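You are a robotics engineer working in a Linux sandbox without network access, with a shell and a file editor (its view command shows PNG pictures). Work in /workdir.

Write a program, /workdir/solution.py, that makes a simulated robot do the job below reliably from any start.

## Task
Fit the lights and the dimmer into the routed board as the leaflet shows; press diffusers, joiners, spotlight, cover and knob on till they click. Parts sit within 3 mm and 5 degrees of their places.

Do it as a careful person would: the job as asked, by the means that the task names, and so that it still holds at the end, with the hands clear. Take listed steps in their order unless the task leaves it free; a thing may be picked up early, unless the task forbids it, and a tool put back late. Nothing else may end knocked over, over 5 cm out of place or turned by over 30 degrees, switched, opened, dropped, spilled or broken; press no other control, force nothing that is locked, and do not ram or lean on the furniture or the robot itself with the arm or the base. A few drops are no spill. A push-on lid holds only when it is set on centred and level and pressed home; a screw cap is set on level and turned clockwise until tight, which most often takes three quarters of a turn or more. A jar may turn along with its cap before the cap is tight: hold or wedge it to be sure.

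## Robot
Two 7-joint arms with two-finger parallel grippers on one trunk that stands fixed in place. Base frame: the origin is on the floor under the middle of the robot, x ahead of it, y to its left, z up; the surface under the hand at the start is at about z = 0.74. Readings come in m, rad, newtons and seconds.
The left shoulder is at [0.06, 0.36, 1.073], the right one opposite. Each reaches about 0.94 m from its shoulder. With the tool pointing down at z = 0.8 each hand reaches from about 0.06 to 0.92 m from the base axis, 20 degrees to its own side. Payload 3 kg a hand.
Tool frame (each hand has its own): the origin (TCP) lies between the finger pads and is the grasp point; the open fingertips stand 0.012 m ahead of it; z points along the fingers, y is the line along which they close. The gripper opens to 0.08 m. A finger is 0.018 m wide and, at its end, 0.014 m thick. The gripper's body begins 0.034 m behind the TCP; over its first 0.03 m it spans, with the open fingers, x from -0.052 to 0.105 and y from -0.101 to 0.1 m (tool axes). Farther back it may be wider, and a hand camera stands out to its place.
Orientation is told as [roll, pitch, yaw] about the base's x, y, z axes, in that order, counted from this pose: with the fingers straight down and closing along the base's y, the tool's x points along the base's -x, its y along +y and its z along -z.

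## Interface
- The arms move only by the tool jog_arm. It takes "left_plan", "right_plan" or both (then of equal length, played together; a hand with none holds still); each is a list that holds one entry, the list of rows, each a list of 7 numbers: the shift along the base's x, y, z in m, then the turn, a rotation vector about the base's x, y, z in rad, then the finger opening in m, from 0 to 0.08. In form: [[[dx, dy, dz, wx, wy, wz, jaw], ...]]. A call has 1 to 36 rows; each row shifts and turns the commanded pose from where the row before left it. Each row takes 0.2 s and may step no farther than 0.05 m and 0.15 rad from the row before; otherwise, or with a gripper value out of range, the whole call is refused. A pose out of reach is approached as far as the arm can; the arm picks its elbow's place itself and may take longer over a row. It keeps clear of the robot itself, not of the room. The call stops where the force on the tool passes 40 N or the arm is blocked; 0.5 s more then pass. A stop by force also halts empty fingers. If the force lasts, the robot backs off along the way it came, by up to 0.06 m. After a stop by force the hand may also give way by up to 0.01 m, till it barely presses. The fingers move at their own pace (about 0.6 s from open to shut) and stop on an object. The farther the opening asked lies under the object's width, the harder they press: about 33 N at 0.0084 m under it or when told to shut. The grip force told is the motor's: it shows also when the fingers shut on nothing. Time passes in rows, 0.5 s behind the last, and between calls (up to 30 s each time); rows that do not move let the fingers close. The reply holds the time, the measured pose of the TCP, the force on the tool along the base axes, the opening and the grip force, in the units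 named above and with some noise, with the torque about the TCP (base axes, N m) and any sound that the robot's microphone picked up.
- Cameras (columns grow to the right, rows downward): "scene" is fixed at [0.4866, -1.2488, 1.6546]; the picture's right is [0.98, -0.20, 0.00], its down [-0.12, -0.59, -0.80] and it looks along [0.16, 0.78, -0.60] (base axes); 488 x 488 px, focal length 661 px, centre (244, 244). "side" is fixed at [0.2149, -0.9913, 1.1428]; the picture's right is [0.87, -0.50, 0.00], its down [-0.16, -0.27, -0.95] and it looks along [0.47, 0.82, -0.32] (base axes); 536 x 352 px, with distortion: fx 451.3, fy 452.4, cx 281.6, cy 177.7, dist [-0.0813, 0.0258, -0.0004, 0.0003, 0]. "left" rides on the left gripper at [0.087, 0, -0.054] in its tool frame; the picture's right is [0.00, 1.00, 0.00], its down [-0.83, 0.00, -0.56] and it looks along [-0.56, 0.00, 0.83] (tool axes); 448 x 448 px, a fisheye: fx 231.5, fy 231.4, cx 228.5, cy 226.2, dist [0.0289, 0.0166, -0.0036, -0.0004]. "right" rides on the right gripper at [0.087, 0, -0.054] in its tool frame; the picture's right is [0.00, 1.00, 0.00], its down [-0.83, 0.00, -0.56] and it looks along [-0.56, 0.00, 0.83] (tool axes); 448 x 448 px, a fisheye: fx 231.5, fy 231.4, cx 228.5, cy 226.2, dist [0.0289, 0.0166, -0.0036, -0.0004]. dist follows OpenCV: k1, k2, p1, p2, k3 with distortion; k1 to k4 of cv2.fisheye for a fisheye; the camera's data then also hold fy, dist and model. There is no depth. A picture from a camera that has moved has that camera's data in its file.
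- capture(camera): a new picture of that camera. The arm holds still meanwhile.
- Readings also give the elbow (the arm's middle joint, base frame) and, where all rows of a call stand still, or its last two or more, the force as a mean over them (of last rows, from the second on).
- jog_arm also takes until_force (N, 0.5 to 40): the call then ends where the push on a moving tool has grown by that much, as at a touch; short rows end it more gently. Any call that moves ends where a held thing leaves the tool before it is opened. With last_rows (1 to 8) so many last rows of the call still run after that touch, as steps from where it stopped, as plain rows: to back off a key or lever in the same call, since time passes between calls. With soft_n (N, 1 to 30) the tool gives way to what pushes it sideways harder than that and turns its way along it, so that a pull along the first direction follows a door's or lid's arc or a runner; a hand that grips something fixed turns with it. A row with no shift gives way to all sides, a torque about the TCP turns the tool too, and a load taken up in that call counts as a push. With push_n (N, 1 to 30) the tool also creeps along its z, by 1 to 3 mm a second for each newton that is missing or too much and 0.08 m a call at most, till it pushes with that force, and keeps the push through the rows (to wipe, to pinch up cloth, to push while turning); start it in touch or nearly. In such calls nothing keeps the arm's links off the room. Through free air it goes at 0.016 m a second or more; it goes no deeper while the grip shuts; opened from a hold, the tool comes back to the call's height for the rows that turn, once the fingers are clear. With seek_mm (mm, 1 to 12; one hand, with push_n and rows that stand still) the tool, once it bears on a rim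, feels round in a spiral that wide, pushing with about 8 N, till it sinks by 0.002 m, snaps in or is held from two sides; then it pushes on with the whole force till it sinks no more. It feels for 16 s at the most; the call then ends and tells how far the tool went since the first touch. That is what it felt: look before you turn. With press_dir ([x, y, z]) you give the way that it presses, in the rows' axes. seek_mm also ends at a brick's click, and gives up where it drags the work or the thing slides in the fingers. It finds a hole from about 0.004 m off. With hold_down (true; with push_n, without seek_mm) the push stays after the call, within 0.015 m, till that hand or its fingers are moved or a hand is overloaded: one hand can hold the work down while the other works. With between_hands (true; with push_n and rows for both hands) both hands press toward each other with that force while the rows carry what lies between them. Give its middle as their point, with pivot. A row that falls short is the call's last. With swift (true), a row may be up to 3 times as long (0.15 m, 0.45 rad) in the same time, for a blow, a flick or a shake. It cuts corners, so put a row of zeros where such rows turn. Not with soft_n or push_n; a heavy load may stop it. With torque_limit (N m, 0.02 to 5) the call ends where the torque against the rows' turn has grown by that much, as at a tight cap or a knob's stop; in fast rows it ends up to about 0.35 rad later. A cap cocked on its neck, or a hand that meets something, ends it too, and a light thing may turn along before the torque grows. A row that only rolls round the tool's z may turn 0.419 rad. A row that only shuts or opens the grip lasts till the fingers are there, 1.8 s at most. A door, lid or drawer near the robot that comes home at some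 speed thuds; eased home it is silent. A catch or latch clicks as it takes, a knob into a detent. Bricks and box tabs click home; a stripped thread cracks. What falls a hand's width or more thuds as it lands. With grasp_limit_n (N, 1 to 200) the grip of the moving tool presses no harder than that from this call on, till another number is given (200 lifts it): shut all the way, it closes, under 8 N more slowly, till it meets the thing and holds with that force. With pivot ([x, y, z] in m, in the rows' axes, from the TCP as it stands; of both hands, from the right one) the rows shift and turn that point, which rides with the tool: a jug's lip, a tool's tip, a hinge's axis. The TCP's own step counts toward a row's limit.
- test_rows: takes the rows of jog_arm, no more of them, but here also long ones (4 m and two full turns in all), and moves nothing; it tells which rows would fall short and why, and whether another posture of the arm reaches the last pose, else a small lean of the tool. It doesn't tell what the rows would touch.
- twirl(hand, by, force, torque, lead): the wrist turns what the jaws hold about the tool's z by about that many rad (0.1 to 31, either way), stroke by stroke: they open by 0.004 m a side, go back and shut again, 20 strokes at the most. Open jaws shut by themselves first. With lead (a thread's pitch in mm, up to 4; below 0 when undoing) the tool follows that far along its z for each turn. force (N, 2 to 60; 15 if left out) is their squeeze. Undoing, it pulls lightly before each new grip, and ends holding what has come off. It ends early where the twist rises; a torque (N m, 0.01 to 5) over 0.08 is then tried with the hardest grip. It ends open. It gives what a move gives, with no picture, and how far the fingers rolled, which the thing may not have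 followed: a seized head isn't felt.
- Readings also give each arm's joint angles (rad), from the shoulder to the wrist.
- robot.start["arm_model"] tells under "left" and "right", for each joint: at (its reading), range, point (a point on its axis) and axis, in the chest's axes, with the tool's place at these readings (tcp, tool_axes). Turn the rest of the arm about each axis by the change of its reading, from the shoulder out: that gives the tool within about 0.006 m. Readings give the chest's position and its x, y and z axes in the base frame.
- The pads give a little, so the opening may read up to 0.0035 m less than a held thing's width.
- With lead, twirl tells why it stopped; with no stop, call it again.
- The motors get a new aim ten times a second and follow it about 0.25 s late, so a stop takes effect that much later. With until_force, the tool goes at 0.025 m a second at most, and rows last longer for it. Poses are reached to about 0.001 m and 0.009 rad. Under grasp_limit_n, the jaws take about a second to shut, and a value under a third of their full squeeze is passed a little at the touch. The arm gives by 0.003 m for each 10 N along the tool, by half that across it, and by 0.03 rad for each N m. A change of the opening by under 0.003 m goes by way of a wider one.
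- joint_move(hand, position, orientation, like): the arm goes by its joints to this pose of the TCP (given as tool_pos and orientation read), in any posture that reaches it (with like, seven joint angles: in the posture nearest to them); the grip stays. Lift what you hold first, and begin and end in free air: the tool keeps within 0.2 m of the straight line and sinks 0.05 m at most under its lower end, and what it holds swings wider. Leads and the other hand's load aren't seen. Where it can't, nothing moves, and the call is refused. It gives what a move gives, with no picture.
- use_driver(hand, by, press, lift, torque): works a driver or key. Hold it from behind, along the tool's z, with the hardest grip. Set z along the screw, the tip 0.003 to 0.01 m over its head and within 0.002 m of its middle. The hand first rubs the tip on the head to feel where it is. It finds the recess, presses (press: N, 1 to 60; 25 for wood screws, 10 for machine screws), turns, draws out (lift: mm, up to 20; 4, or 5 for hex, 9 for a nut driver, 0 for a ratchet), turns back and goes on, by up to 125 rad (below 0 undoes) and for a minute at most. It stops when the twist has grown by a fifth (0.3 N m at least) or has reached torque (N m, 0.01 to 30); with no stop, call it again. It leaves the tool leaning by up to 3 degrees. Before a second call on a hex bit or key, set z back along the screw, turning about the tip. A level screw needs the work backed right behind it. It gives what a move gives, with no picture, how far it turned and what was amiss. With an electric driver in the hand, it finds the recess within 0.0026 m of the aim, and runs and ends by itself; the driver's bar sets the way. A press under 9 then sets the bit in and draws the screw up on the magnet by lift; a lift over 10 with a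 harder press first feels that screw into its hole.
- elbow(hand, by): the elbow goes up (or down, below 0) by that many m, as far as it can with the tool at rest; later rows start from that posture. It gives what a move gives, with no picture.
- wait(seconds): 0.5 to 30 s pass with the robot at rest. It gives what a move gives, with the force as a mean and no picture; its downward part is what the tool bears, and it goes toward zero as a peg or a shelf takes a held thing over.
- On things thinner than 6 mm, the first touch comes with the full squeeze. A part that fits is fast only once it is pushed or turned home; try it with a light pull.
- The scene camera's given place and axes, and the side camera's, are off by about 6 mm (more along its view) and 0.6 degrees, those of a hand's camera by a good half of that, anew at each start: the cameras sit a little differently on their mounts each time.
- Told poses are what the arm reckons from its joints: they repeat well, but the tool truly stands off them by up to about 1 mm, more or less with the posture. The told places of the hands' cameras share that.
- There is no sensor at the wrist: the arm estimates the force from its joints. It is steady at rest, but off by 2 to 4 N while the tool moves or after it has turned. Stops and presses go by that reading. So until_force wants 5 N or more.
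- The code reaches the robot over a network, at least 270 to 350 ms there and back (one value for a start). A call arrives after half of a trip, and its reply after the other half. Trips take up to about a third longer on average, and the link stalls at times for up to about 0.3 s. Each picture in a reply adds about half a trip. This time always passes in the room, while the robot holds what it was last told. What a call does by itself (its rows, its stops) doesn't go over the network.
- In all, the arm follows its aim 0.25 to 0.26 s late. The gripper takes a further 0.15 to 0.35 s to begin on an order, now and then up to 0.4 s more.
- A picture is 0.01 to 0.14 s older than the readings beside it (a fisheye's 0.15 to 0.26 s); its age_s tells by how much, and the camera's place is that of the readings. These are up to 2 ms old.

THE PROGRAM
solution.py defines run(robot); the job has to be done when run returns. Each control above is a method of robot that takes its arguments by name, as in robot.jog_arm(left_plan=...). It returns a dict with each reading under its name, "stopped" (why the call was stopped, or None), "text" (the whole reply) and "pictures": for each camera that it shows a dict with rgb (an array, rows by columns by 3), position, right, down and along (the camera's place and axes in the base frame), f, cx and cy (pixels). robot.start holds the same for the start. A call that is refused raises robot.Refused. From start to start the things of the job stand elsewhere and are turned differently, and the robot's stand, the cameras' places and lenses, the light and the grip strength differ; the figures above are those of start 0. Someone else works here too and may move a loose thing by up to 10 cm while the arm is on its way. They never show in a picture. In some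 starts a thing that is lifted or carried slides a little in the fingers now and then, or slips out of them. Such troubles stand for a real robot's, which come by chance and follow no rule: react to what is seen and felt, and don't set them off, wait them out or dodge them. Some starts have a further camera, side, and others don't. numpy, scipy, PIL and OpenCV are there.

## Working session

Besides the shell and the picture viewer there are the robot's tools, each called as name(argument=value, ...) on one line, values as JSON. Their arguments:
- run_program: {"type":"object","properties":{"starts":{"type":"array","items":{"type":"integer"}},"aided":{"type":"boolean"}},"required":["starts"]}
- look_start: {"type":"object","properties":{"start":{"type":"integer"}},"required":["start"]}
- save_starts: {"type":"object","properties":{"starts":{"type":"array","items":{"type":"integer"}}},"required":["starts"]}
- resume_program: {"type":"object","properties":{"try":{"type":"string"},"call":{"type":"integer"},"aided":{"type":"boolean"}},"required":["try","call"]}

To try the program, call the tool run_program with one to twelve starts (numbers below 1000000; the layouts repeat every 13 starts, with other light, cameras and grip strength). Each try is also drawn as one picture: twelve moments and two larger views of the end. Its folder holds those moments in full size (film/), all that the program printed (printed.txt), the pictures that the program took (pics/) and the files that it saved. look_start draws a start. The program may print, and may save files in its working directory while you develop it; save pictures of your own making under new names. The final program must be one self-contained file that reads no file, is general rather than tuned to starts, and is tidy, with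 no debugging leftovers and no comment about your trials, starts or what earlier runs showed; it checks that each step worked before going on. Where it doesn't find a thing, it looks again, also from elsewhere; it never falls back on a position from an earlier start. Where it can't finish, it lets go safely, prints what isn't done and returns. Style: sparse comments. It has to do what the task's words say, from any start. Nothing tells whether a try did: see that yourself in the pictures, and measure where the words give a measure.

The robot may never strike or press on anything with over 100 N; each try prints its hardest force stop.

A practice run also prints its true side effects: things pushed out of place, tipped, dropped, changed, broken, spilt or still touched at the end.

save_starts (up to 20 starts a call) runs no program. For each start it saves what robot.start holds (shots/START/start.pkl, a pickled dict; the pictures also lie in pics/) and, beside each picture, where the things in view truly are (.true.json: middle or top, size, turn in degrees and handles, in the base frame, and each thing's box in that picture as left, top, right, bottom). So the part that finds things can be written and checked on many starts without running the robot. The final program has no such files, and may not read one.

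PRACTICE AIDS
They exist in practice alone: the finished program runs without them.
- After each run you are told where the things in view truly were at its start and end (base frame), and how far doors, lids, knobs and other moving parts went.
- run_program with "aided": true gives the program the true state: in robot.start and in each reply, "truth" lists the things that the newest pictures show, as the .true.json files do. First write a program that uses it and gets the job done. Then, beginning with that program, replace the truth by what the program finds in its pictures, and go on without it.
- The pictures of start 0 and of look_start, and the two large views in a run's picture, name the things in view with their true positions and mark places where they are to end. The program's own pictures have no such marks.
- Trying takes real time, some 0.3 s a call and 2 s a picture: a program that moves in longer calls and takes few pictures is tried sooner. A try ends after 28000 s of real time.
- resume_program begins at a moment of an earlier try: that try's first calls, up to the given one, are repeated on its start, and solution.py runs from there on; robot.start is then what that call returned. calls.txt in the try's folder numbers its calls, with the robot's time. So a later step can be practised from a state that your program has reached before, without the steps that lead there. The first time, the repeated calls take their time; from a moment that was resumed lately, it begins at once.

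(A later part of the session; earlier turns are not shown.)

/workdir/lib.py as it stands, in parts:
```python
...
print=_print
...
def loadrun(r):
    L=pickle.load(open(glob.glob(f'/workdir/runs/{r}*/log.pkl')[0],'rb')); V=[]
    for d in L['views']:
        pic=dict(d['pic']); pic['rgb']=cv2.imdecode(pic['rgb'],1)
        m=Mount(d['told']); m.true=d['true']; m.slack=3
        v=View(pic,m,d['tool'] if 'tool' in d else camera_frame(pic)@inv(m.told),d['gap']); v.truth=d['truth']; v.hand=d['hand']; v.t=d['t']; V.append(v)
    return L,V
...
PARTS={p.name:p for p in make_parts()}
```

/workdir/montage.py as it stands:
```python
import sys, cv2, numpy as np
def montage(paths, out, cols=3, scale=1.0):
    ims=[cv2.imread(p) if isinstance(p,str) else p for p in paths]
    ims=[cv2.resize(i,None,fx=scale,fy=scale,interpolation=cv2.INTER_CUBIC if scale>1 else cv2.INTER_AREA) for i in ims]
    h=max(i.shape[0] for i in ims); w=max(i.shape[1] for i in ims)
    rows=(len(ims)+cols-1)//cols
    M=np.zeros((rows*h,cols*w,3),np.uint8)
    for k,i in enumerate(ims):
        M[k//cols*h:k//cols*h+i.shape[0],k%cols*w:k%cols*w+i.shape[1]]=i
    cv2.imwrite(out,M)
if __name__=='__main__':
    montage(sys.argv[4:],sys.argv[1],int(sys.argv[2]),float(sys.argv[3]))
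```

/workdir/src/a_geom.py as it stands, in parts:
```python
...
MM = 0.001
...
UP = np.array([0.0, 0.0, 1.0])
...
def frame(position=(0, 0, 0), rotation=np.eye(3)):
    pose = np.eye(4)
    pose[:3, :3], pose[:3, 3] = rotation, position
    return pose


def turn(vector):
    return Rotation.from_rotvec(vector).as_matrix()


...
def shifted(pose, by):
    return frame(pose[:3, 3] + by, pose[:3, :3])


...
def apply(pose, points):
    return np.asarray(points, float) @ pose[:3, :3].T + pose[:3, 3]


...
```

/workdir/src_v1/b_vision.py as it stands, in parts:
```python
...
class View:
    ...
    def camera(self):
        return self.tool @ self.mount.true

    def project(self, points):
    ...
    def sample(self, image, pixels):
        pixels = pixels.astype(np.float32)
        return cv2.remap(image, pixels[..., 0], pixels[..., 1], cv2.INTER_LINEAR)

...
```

```bash
cd /workdir; cut -c1-230 runs/015_start26/log.txt | tail -n +2
```

```text
  78.3   v12 confirm dimmer knob q 0.57 seen 1.00 at [0.7231, -0.6082, 0.7401] yaw 0.0 truth d [ 0.1 -0.2  0.1] tilt 0/0
  83.2   v13 gripped dimmer knob q 0.63 seen 0.51 at [0.7236, -0.608, 0.7403] yaw 0.0 truth d [0.6 0.  0.3] tilt 0/0
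 103.5 meeting right [0.077, 0.621, 0.227, 1.838, 1.655, 1.187, -0.489] [-0.457, 0.777, 0.826, 1.881, 1.332, 0.909, -2.005]
 134.2 put dimmer knob [[-0.1021, -0.9948, 0.0, 0.6256], [-0.9948, 0.1021, -0.0, -0.0115], [0.0, -0.0, -1.0, 0.758], [0.0, 0.0, 0.0, 1.0]]
 141.0 == stand up joiner R c6.4 lean 20 (0.815 -0.414 h171)>- strain 0.00 0.00
 154.2   v20 confirm joiner q 0.74 seen 1.00 at [0.8153, -0.4133, 0.7401] yaw 0.0 
 159.3   v21 gripped joiner q 0.41 seen 0.68 at [0.8155, -0.4129, 0.7406] yaw 0.0 
 180.8 meeting right [0.572, 0.593, -0.325, 1.904, 1.908, 1.325, 0.506] [-0.857, 1.487, 1.384, 2.053, 0.122, 0.255, -3.444]
 210.1 put joiner [[-0.4152, 0.9097, -0.0, 0.8095], [0.9097, 0.4152, -0.0, 0.2437], [0.0, -0.0, -1.0, 0.762], [0.0, 0.0, 0.0, 1.0]]
 216.6 == stand up medium light bar L c6.4 lean 15 (0.736 0.270 h32)>- strain 0.00 0.00
 220.5   v28 confirm medium light bar q 0.81 seen 1.00 at [0.7361, 0.2695, 0.7398] yaw 32.4 
 220.5   v28 confirm long diffuser q 0.95 seen 0.51 at [0.7195, 0.1891, 0.7401] yaw 172.2 
 225.2   v29 gripped medium light bar q 0.70 seen 0.67 at [0.7362, 0.2691, 0.7396] yaw 32.2 
 242.9 meeting left [-0.503, 0.874, 1.082, 1.902, 0.082, 0.424, -3.311] [0.738, 0.525, -0.518, 1.749, 1.286, 1.079, -0.234]
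 273.9 put medium light bar [[0.4172, 0.0, 0.9088, 0.6191], [-0.9088, 0.0, 0.4172, -0.2873], [0.0, -1.0, 0.0, 0.749], [0.0, 0.0, 0.0, 1.0]]
 281.5 == stand up short light bar L c5.0 lean 0 (0.615 0.293 h115)>- strain 0.00 0.00
 292.2   v36 confirm short light bar q 0.78 seen 1.00 at [0.6152, 0.293, 0.7397] yaw 25.7 
 297.3   v37 gripped short light bar q 0.72 seen 0.65 at [0.6152, 0.293, 0.7399] yaw 25.5 
 317.2 meeting left [-0.48, 0.974, 0.953, 1.799, 1.248, 0.866, 0.431] [0.414, 0.654, -0.278, 1.859, 1.826, 1.58, -1.155]
 346.9 put short light bar [[-0.0887, -0.9961, 0.0, 0.6182], [-0.9961, 0.0887, -0.0, -0.1001], [0.0, -0.0, -1.0, 0.756], [0.0, 0.0, 0.0, 1.0]]
 354.7 == stand up long diffuser L c5.2 lean 0 (0.719 0.189 h172)>- strain 0.00 0.00
 367.0   v44 confirm long diffuser q 0.82 seen 1.00 at [0.72, 0.189, 0.74] yaw 172.1 
 371.6   v45 gripped long diffuser q 0.84 seen 0.54 at [0.7199, 0.189, 0.74] yaw 172.1 
 390.4 meeting left [-0.225, 0.785, 0.609, 1.784, 1.501, 1.101, 0.126] [0.304, 0.787, -0.166, 1.716, 1.784, 1.548, 0.14]
 420.8 put long diffuser [[-0.9077, -0.4196, 0.0, 0.7443], [-0.4196, 0.9077, -0.0, -0.4367], [0.0, -0.0, -1.0, 0.7545], [0.0, 0.0, 0.0, 1.0]]
 428.4 == stand up medium diffuser L c6.8 lean 30 (0.869 0.278 h32)>- strain 0.05 0.00
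 440.0   v52 confirm medium diffuser q 0.71 seen 1.00 at [0.9041, 0.2997, 0.7401] yaw 32.4 
 444.8   v53 gripped medium diffuser q 0.77 seen 0.72 at [0.9044, 0.2995, 0.7399] yaw 32.4 
 463.0 meeting left [-0.543, 0.984, 1.136, 1.833, 0.079, 0.559, -3.367] [0.421, 0.572, -0.243, 1.66, 1.199, 1.183, 0.08]
 497.1 put medium diffuser [[-0.9093, 0.0, 0.416, 0.6549], [-0.416, -0.0, -0.9093, 0.1863], [0.0, -1.0, 0.0, 0.749], [0.0, 0.0, 0.0, 1.0]]
 503.8 == stand up dimmer cover R c5.3 lean 20 (0.853 -0.485 h130)>- strain 0.21 0.00
 512.7   v60 confirm dimmer cover q 0.83 seen 1.00 at [0.8524, -0.4837, 0.7403] yaw 39.7 
 517.9   v61 gripped dimmer cover q 0.75 seen 0.61 at [0.8525, -0.4842, 0.7405] yaw 39.7 
 539.7 meeting right [0.623, 0.634, -0.405, 1.854, 1.862, 1.405, 0.476] [-0.866, 1.583, 1.4, 1.988, -0.136, 0.394, -3.412]
 572.8 put dimmer cover [[-0.9123, -0.4096, 0.0, 0.6422], [-0.4096, 0.9123, -0.0, 0.2513], [0.0, -0.0, -1.0, 0.755], [0.0, 0.0, 0.0, 1.0]]
 579.4 == stand up spotlight R c5.0 lean 0 (0.726 -0.350 h-163)>- strain 0.00 0.00
 589.7   v68 confirm spotlight q 0.75 seen 1.00 at [0.7258, -0.3498, 0.7401] yaw 5.5 
 594.8   v69 gripped spotlight q 0.65 seen 0.61 at [0.7264, -0.3495, 0.7404] yaw 5.5 
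 613.5 meeting right [2.377, -1.504, -1.784, 1.89, 0.422, 0.496, 0.634] [-0.367, 0.799, 0.688, 1.82, 1.401, 1.103, -1.698]
 645.4 put spotlight [[0.4114, -0.9114, 0.0, 0.7304], [-0.9114, -0.4114, 0.0, 0.276], [0.0, -0.0, -1.0, 0.762], [0.0, 0.0, 0.0, 1.0]]
```

View /workdir/runs/015_start26/film.png

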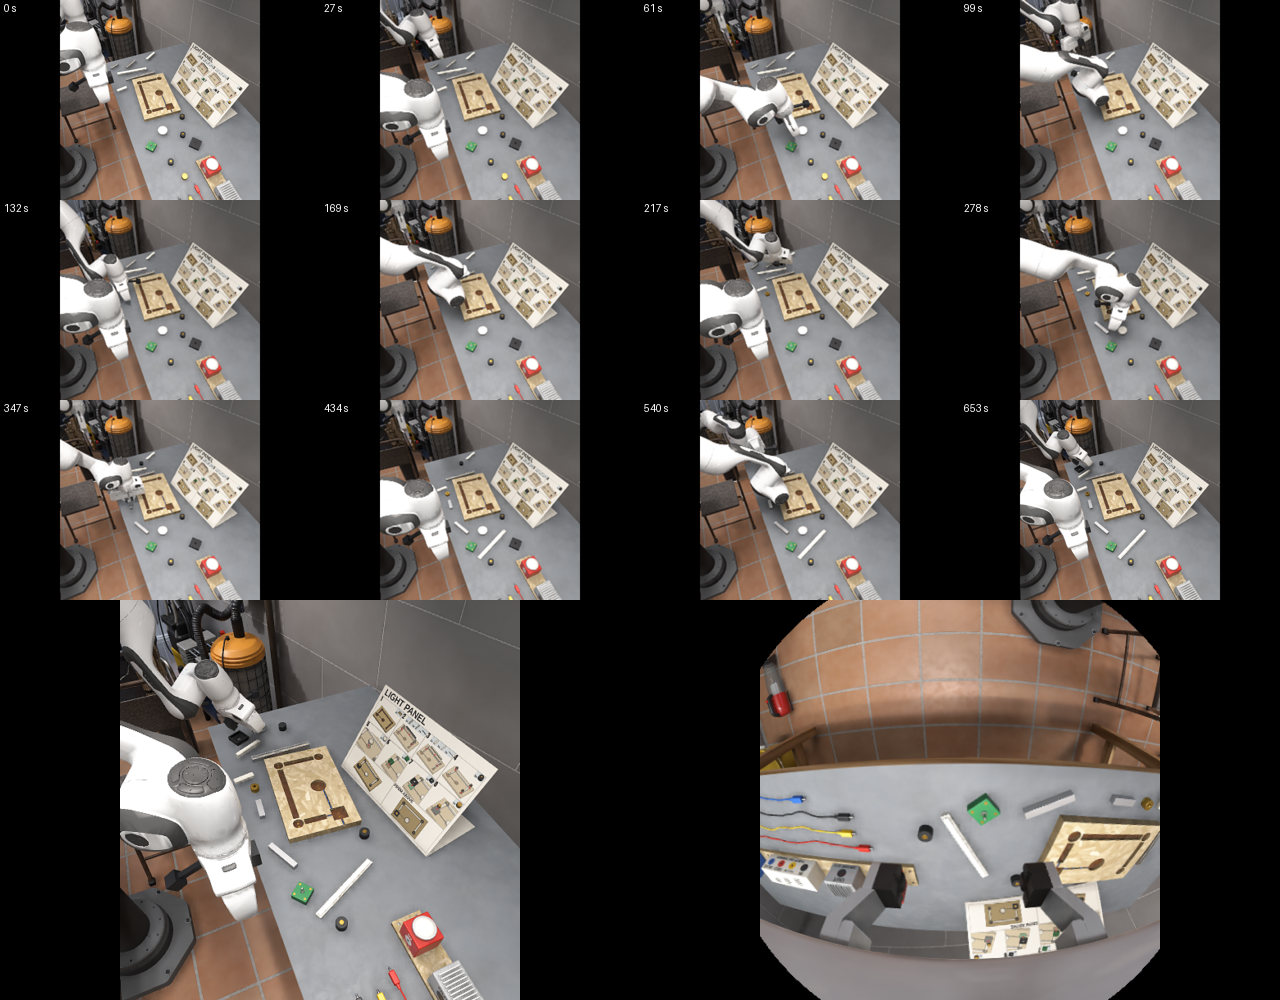

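```bash
cd /workdir && cat > t10.py <<'E'
from lib import *
L,V=loadrun('015')
print([(i,None if v.truth is None else len(v.truth)) for i,v in enumerate(V)][10:24])
def crop(v,c,size=330,k=3):
    im=cv2.resize(v.rgb[:,:,::-1].astype(np.uint8),None,fx=k,fy=k,interpolation=cv2.INTER_CUBIC)
    q=((v.project(c)+.5)*k).clip(0,448*k); return cv2.getRectSubPix(im,(size,size),(float(q[0]),float(q[1])))
rows=[]
for n,(i,name,pose) in enumerate(L['lost']):
    if n%2: rows.append(crop(V[i],apply(pose,PARTS[name].shape.middle),380))
cv2.imwrite('v/a.png',np.vstack([np.hstack(rows[:4]),np.hstack(rows[4:])]))
rows=[]
seen=set()
for i,name,hold in L['hand']:
    if name in seen: continue
    seen.add(name); rows.append(crop(V[i],apply(V[i].tool@hold,PARTS[name].shape.middle),380))
cv2.imwrite('v/b.png',np.vstack([np.hstack(rows[:4]),np.hstack(rows[4:])]))
E
python t10.py
```

```text
[(10, 16), (11, 16), (12, 16), (13, 16), (14, 14), (15, 16), (16, 16), (17, 0), (18, 0), (19, 0), (20, 0), (21, 0), (22, 0), (23, 0)]
```

View /workdir/v/a.png

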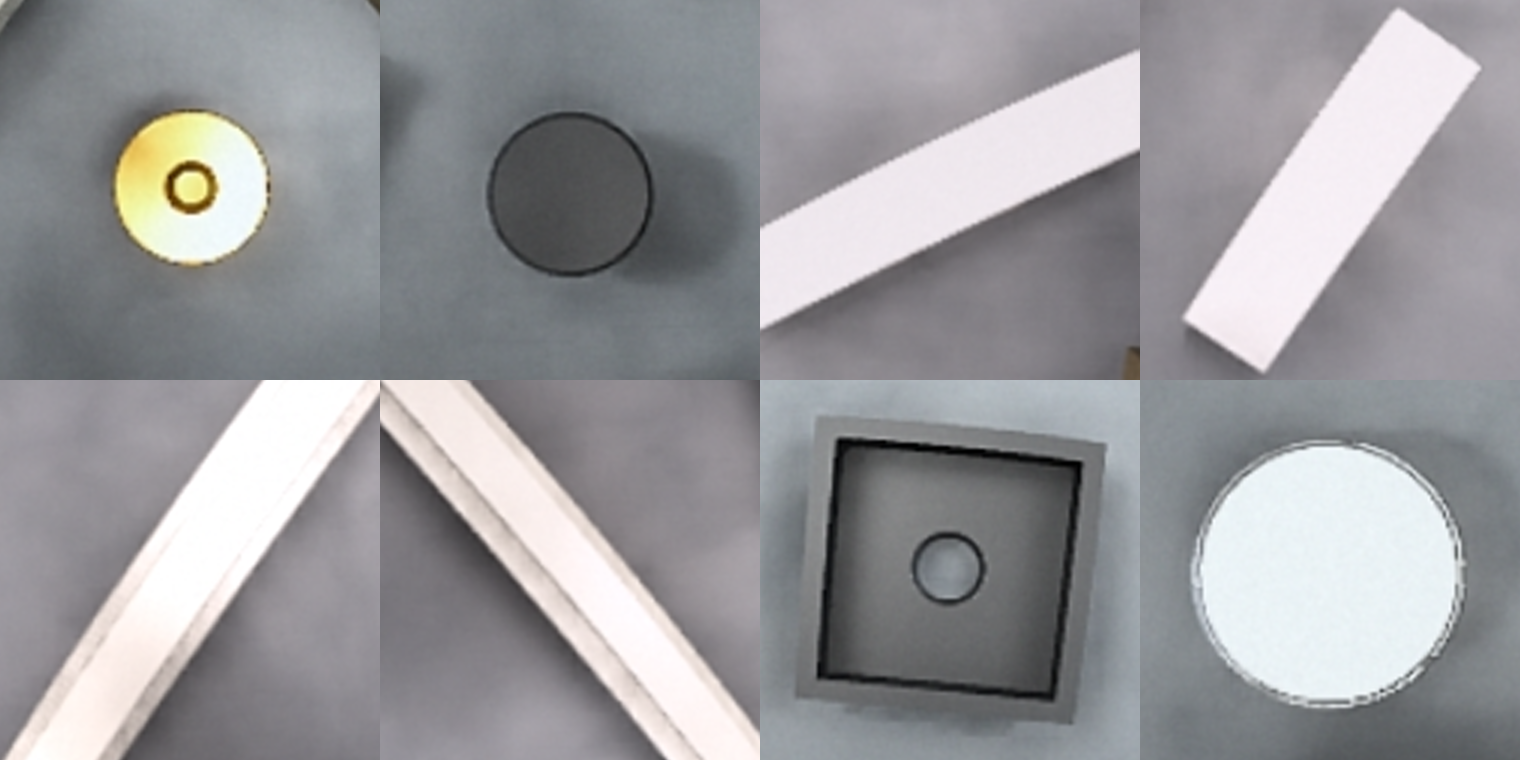

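View /workdir/v/b.png

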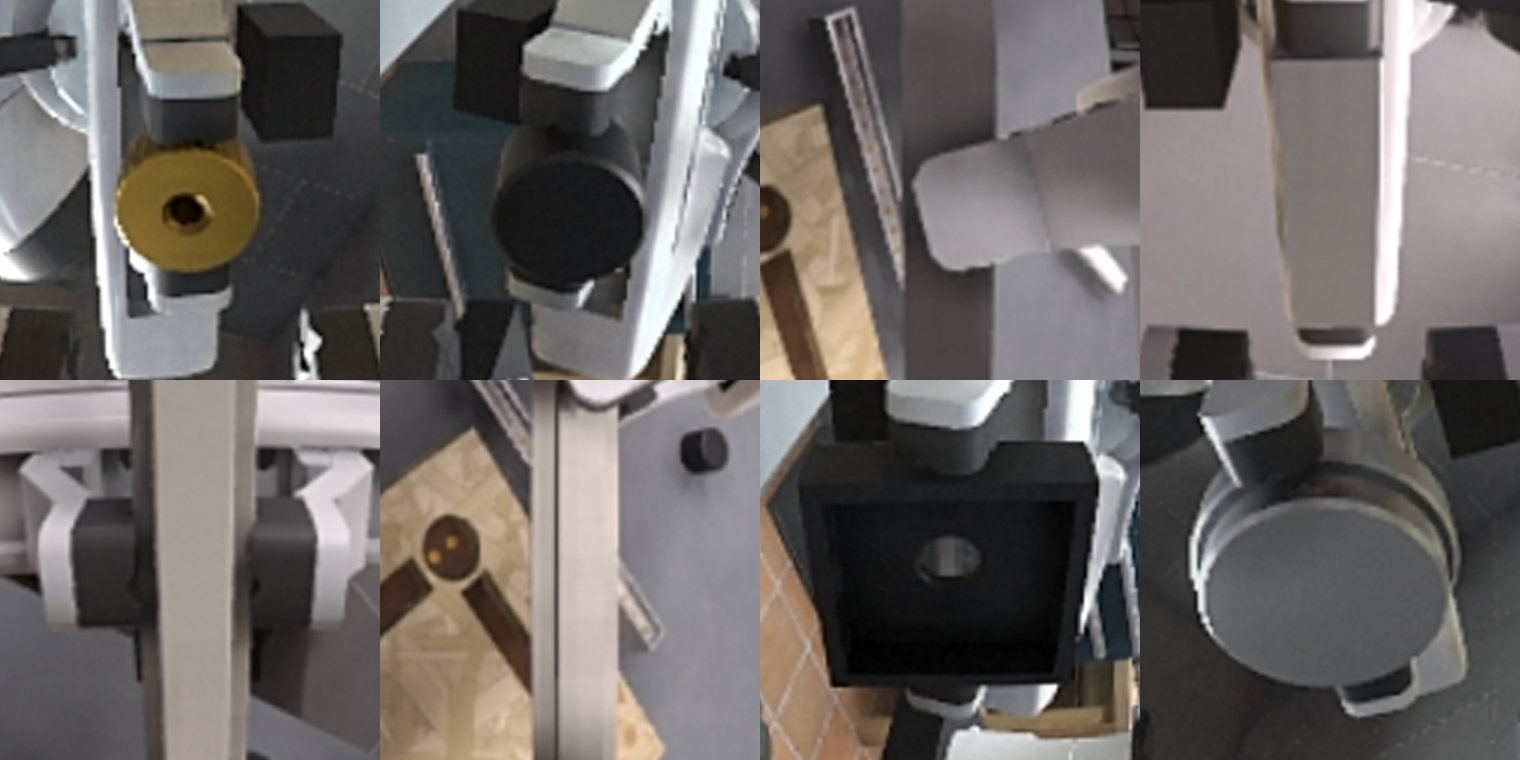

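```bash
cd /workdir && cat > t10.py <<'E'
from lib import *
L,V=loadrun('015')
print([t['size'] for t in V[3].truth if 'diff' in t['name']], [ (t['name'],t['size']) for t in V[8].truth if 'diff' not in t['name']])
def prof(v,pose,x,z,ys):
    pts=apply(pose,np.array([[[x+dx,y,z] for y in ys] for dx in np.arange(-8,9,1)])*MM)
    return v.sample(v.rgb,v.project(pts)).mean((0,2))
import matplotlib; matplotlib.use('Agg'); import matplotlib.pyplot as plt
fig,ax=plt.subplots(2,2,figsize=(14,8))
ys=np.arange(-12,12,0.1)
for i,name,pose in L['lost']:
    if name=='long diffuser':
        pose=shifted(pose,UP*0.0025)
        for x in (-20,20): ax[0,0].plot(ys,prof(V[i],pose,x,0,ys))
for i,name,hold in L['hand'][:]:
    if name=='long diffuser':
        for x in (-35,35): ax[0,1].plot(ys,prof(V[i],V[i].tool@hold,x,0,ys),label='%d %d'%(i,x))
    if name=='medium diffuser':
        p=V[i].tool@hold@frame((0,0,0.0085),turn([np.pi/2,0,0]))
        s=np.sign(apply(inv(p),V[i].camera[:3,3])[2]); 
        for x in (-20,20): ax[1,0].plot(ys+8.5,prof(V[i],p,x,9*s,ys),label='%d %d'%(i,x))
for a in ax.ravel(): a.grid(); a.legend(); a.set_xticks(np.arange(*np.round(a.get_xlim()),1))
plt.tight_layout(); plt.savefig('v/a.png',dpi=90)
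E
python t10.py 2>&1 | tail -3
```

```text
    import matplotlib; matplotlib.use('Agg'); import matplotlib.pyplot as plt
    ^^^^^^^^^^^^^^^^^
ModuleNotFoundError: No module named 'matplotlib'
```

```bash
cd /workdir && ls && wc -l src/*.py && cat build.py && cat src/a_geom.py
```

```text
ba.pkl
ba.py
build.py
crops.py
dev.py
exp.py
fing.py
hand.py
he.py
lay.py
lib.py
lib0.py
montage.py
pics
runs
shots
solution.py
src
src_v1
start0
sv.py
sv2.py
sv3.py
t1.py
t10.py
t11.py
t2.py
t3.py
t4.py
t5.py
t6.py
t7.py
t8.py
t9.py
v
  216 src/a_geom.py
  199 src/b_vision.py
  292 src/c_find.py
  545 src/d_plan.py
  108 src/e_arm.py
  481 src/f_job.py
   68 src/z_dev.py
   32 src/z_exp.py
 1941 total
import glob,sys
final=len(sys.argv)>1
s=''.join(open(f).read() for f in sorted(glob.glob('/workdir/src/*.py')) if not(final and 'z_' in f))
if final: s=''.join(l for l in s.splitlines(True) if '# DEV' not in l)
compile(s,'solution.py','exec'); open('/workdir/solution.py','w').write(s); print(len(s.splitlines()),'lines')
"""Assembles the light panel: light bars, diffusers, joiners, spotlight, dimmer module, cover and knob."""
import contextlib
import itertools
from dataclasses import dataclass, field

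import cv2
import numpy as np
from numpy.linalg import inv, norm
from scipy.ndimage import maximum_filter1d
from scipy.optimize import least_squares
from scipy.spatial.transform import Rotation

MM = 0.001
DEG = np.pi / 180
TABLE = 0.740
UP = np.array([0.0, 0.0, 1.0])
RANDOM = np.random.default_rng(0)


# ---------------------------------------------------------------- frames

def frame(position=(0, 0, 0), rotation=np.eye(3)):
    pose = np.eye(4)
    pose[:3, :3], pose[:3, 3] = rotation, position
    return pose


def turn(vector):
    return Rotation.from_rotvec(vector).as_matrix()


def rotvec(rotation):
    return Rotation.from_matrix(rotation).as_rotvec()


def flat(x, y, z, yaw=0.0):
    c, s = np.cos(yaw), np.sin(yaw)
    return np.array([[c, -s, 0, x], [s, c, 0, y], [0, 0, 1, z], [0, 0, 0, 1]])


def shifted(pose, by):
    return frame(pose[:3, 3] + by, pose[:3, :3])


def backed(tool, by):
    return shifted(tool, -by * tool[:3, 2])


def levelled(pose, z):
    return flat(*pose[:2, 3], z, yaw_of(pose))


def apply(pose, points):
    return np.asarray(points, float) @ pose[:3, :3].T + pose[:3, 3]


def yaw_of(pose):
    return np.arctan2(pose[1, 0], pose[0, 0])


def tilt_of(pose):
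    return np.arccos(np.clip(pose[2, 2], -1, 1))


def wrap(angle, period=2 * np.pi):
    return (angle + period / 2) % period - period / 2


def unit(vector):
    return vector / (norm(vector, axis=-1, keepdims=True) + 1e-12)


def swing(start, end):
    """The shortest turn from one direction to another, as a rotation vector."""
    axis = np.cross(start, end)
    return unit(axis) * np.arctan2(norm(axis), np.dot(start, end))


def corners(*spans):
    return np.array(list(itertools.product(*spans)), float)


def grown(points, margin):
    """The points of a body, widened on the level."""
    angles = np.arange(8) * np.pi / 4
    return (points[:, None] + margin * np.c_[np.cos(angles), np.sin(angles), 0 * angles]).reshape(-1, 3)


def distance(first, second):
    """Gap between the footprints of two convex bodies; below 0 where they overlap."""
    angles = np.arange(180) * 2 * DEG
    directions = np.array([np.cos(angles), np.sin(angles)])
    return ((first[:, :2] @ directions).min(0) - (second[:, :2] @ directions).max(0)).max()


# ---------------------------------------------------------------- shapes (given in mm)

ANY, DARK, WARM, GOLD = (0, 0, 0), (-0.58, -0.58, -0.58), (0.8, 0.55, 0), (0.6, 0.2, -0.8)


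def edge_rows(points, tangents, normals, tint, weight):
    """Edge samples: point, tangent, outward normal, colour of the inside against the outside, weight."""
    rows = np.empty((len(points), 13))
    rows[:, :3], rows[:, 3:6], rows[:, 6:9] = np.multiply(points, MM), tangents, normals
    rows[:, 9:12], rows[:, 12] = tint, weight
    return rows


def loop(size, z, tint=ANY, at=(0, 0), weight=1.0):
    """A level circle (size is its diameter) or rectangle (size is a pair)."""
    if np.isscalar(size):
        angles = np.linspace(0, 2 * np.pi, int(np.clip(size, 8, 44)), endpoint=False)
        normals = np.c_[np.cos(angles), np.sin(angles), 0 * angles]
        points = normals * size / 2
    else:
        points, normals = [], []
        for axis, sign in itertools.product((0, 1), (-1, 1)):
            half = max(size[1 - axis] / 2 - 2, 0)
            for along in np.linspace(-half, half, int(np.clip(half * 0.8, 1, 12 + half / 5))):
                normals.append(np.eye(3)[axis] * sign)
                points.append(normals[-1] * size[axis] / 2 + np.eye(3)[1 - axis] * along)
    return edge_rows(np.add(points, [*at, z]), np.cross(UP, normals), normals, tint, weight)


@dataclass
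class Prism:
    size: object
    bottom: float
    top: float

    def __post_init__(self):
        self.round = np.isscalar(self.size)
        if self.round:
            angles = np.arange(16) * np.pi / 8
            sides, reach = np.c_[np.cos(angles), np.sin(angles), 0 * angles], [self.size * 0.48] * 16
            outline = sides[:, :2] * self.size * 0.505
        else:
            sides, reach = np.r_[np.eye(3)[:2], -np.eye(3)[:2]], np.tile(self.size, 2) / 2
            outline = corners((-0.5, 0.5), (-0.5, 0.5)) * self.size
        self.planes = np.r_[sides, [UP, -UP]], (np.r_[reach, self.top, -self.bottom] - 0.5) * MM
        self.hull = np.array([[*p, z] for p in outline for z in (self.bottom, self.top)]) * MM

    def uprights(self, eye):
        """The vertical edges, or a cylinder's outline as seen from the eye."""
        if self.round:
            half = np.arccos(min(1, self.size / 2 * MM / (norm(eye[:2]) + 1e-9)))
            angles = np.arctan2(eye[1], eye[0]) + np.array([-half, half])
            feet = np.c_[np.cos(angles), np.sin(angles)] * self.size / 2
        else:
            feet = corners((-0.5, 0.5), (-0.5, 0.5)) * self.size
        points = np.array([[*p, z] for p in feet for z in np.arange(self.bottom + 1.8, self.top - 1, 3)])
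        return edge_rows(points, UP, unit(points * [1, 1, 0]), ANY, 0.7)

    def hides(self, points, eye):
        normals, offsets = self.planes
        room, slope = offsets - points @ normals.T, (eye - points) @ normals.T
        crossing = room / np.where(abs(slope) < 1e-9, 1e-9, slope)
        enter = np.where(slope < 0, crossing, 0).max(1)
        return enter.clip(0) < np.where(slope >= 0, crossing, 1).min(1)


class Shape:
    """Origin in the middle of the underside; the first solid is the one that is gripped."""

    def __init__(self, solids, loops, sunk=(np.zeros((0, 13)),)):
        self.solids, self.loops, self.sunk, self.body = solids, np.vstack(loops), np.vstack(sunk), solids[0]
        self.round = self.body.round
        self.length, self.width = np.broadcast_to(self.body.size, 2) * MM
        self.height = self.body.top * MM
        self.middle = UP * self.height / 2
        self.hull = np.vstack([s.hull for s in solids])
        self.skin = np.vstack([loop(s.size, z)[:, :3] for s in solids for z in (s.bottom, s.top)])
        self.period = 0 if self.round else np.pi / 2 if self.length == self.width else np.pi
        self.slim = self.period == np.pi
        self.tipping = np.arctan2(self.hull[self.hull[:, 2] == 0, 1].max(), self.height / 2)

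    def edges(self, eye):
        rows = np.vstack([self.loops] + [s.uprights(eye) for s in self.solids])
        ray = eye - self.sunk[:, :3]
        return np.r_[rows[~np.any([s.hides(rows[:, :3], eye) for s in self.solids], axis=0)],
                     self.sunk[ray[:, 2] > np.maximum(abs(ray[:, 1]), abs(ray[:, 0]) * 0.55)]]


def led_places(length):
    count = int((length - 8) / 12.5)
    return (np.arange(count) - (count - 1) / 2) * 12.5


def light_bar(length):
    leds = [loop((4, 3.2), 12, GOLD, (x, 0)) for x in led_places(length)]
    return Shape([Prism((length, 18), 0, 16)],
                 [loop((length, 18), 16), loop((length - 5.4, 12.6), 16, DARK, weight=0.4),
                  loop((length, 18), 0, weight=0.3)], leds)


def diffuser(length):
    return Shape([Prism((length, 18), 6, 14.5), Prism((length, 13), 13, 17), Prism((length - 6, 11.4), 0, 6.5)],
                 [loop((length, 18), 14.5), loop((length, 13), 17, weight=0.7), loop((length, 18), 6)])


JOINER = Shape([Prism(30, 0, 22)], [loop(30, 21), loop(30, 1), loop(11.5, 22.2, GOLD, weight=2)])
SPOTLIGHT = Shape([Prism(54, 10, 22), Prism(48, 0, 10.5)],
                  [loop(52.5, 21.8), loop(53.6, 10, weight=0.4), loop(47.5, 0.3, weight=0.3)])
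MODULE = Shape([Prism((44, 44), 0, 20), Prism(6, 20, 38)],
               [loop((43.4, 43.4), 19.7), loop((43.8, 43.8), 0.8), loop(6, 38, weight=0.5)]
               + [loop(5.6, 20.3, GOLD, at) for at in corners((-15, 15), (-15, 15))])
COVER = Shape([Prism((53, 53), 0, 15)], [loop((53, 53), 15), loop((53, 53), 0.3), loop(13.4, 15)])
KNOB = Shape([Prism(28, 0, 18)], [loop(26.2, 18), loop(28, 0.8)])
LENGTHS = {"long": 210, "medium": 102, "short": 66}
CHANNELS = {"long": (0, 70, 0), "medium": (125, 0, 90), "short": (-125, 18, 90)}
JOINER_PLACES = [(-125, 70, 0), (125, 70, 0), (125, -70, 0)]
SPOT_PLACE, DIMMER_PLACE = (0, -30, 0), (-125, -56, 0)
POCKETS = [((211.6, 19.6), CHANNELS["long"]), ((19.6, 103.6), CHANNELS["medium"]), ((19.6, 67.6), CHANNELS["short"]),
           (49.6, SPOT_PLACE), ((45.6, 45.6), DIMMER_PLACE)] + [(31.6, at) for at in JOINER_PLACES]
BOARD = Shape([Prism((340, 220), 0, 24)],
              [loop((340, 220), 24, WARM)] + [loop(size, 24, DARK, at[:2]) for size, at in POCKETS])
```

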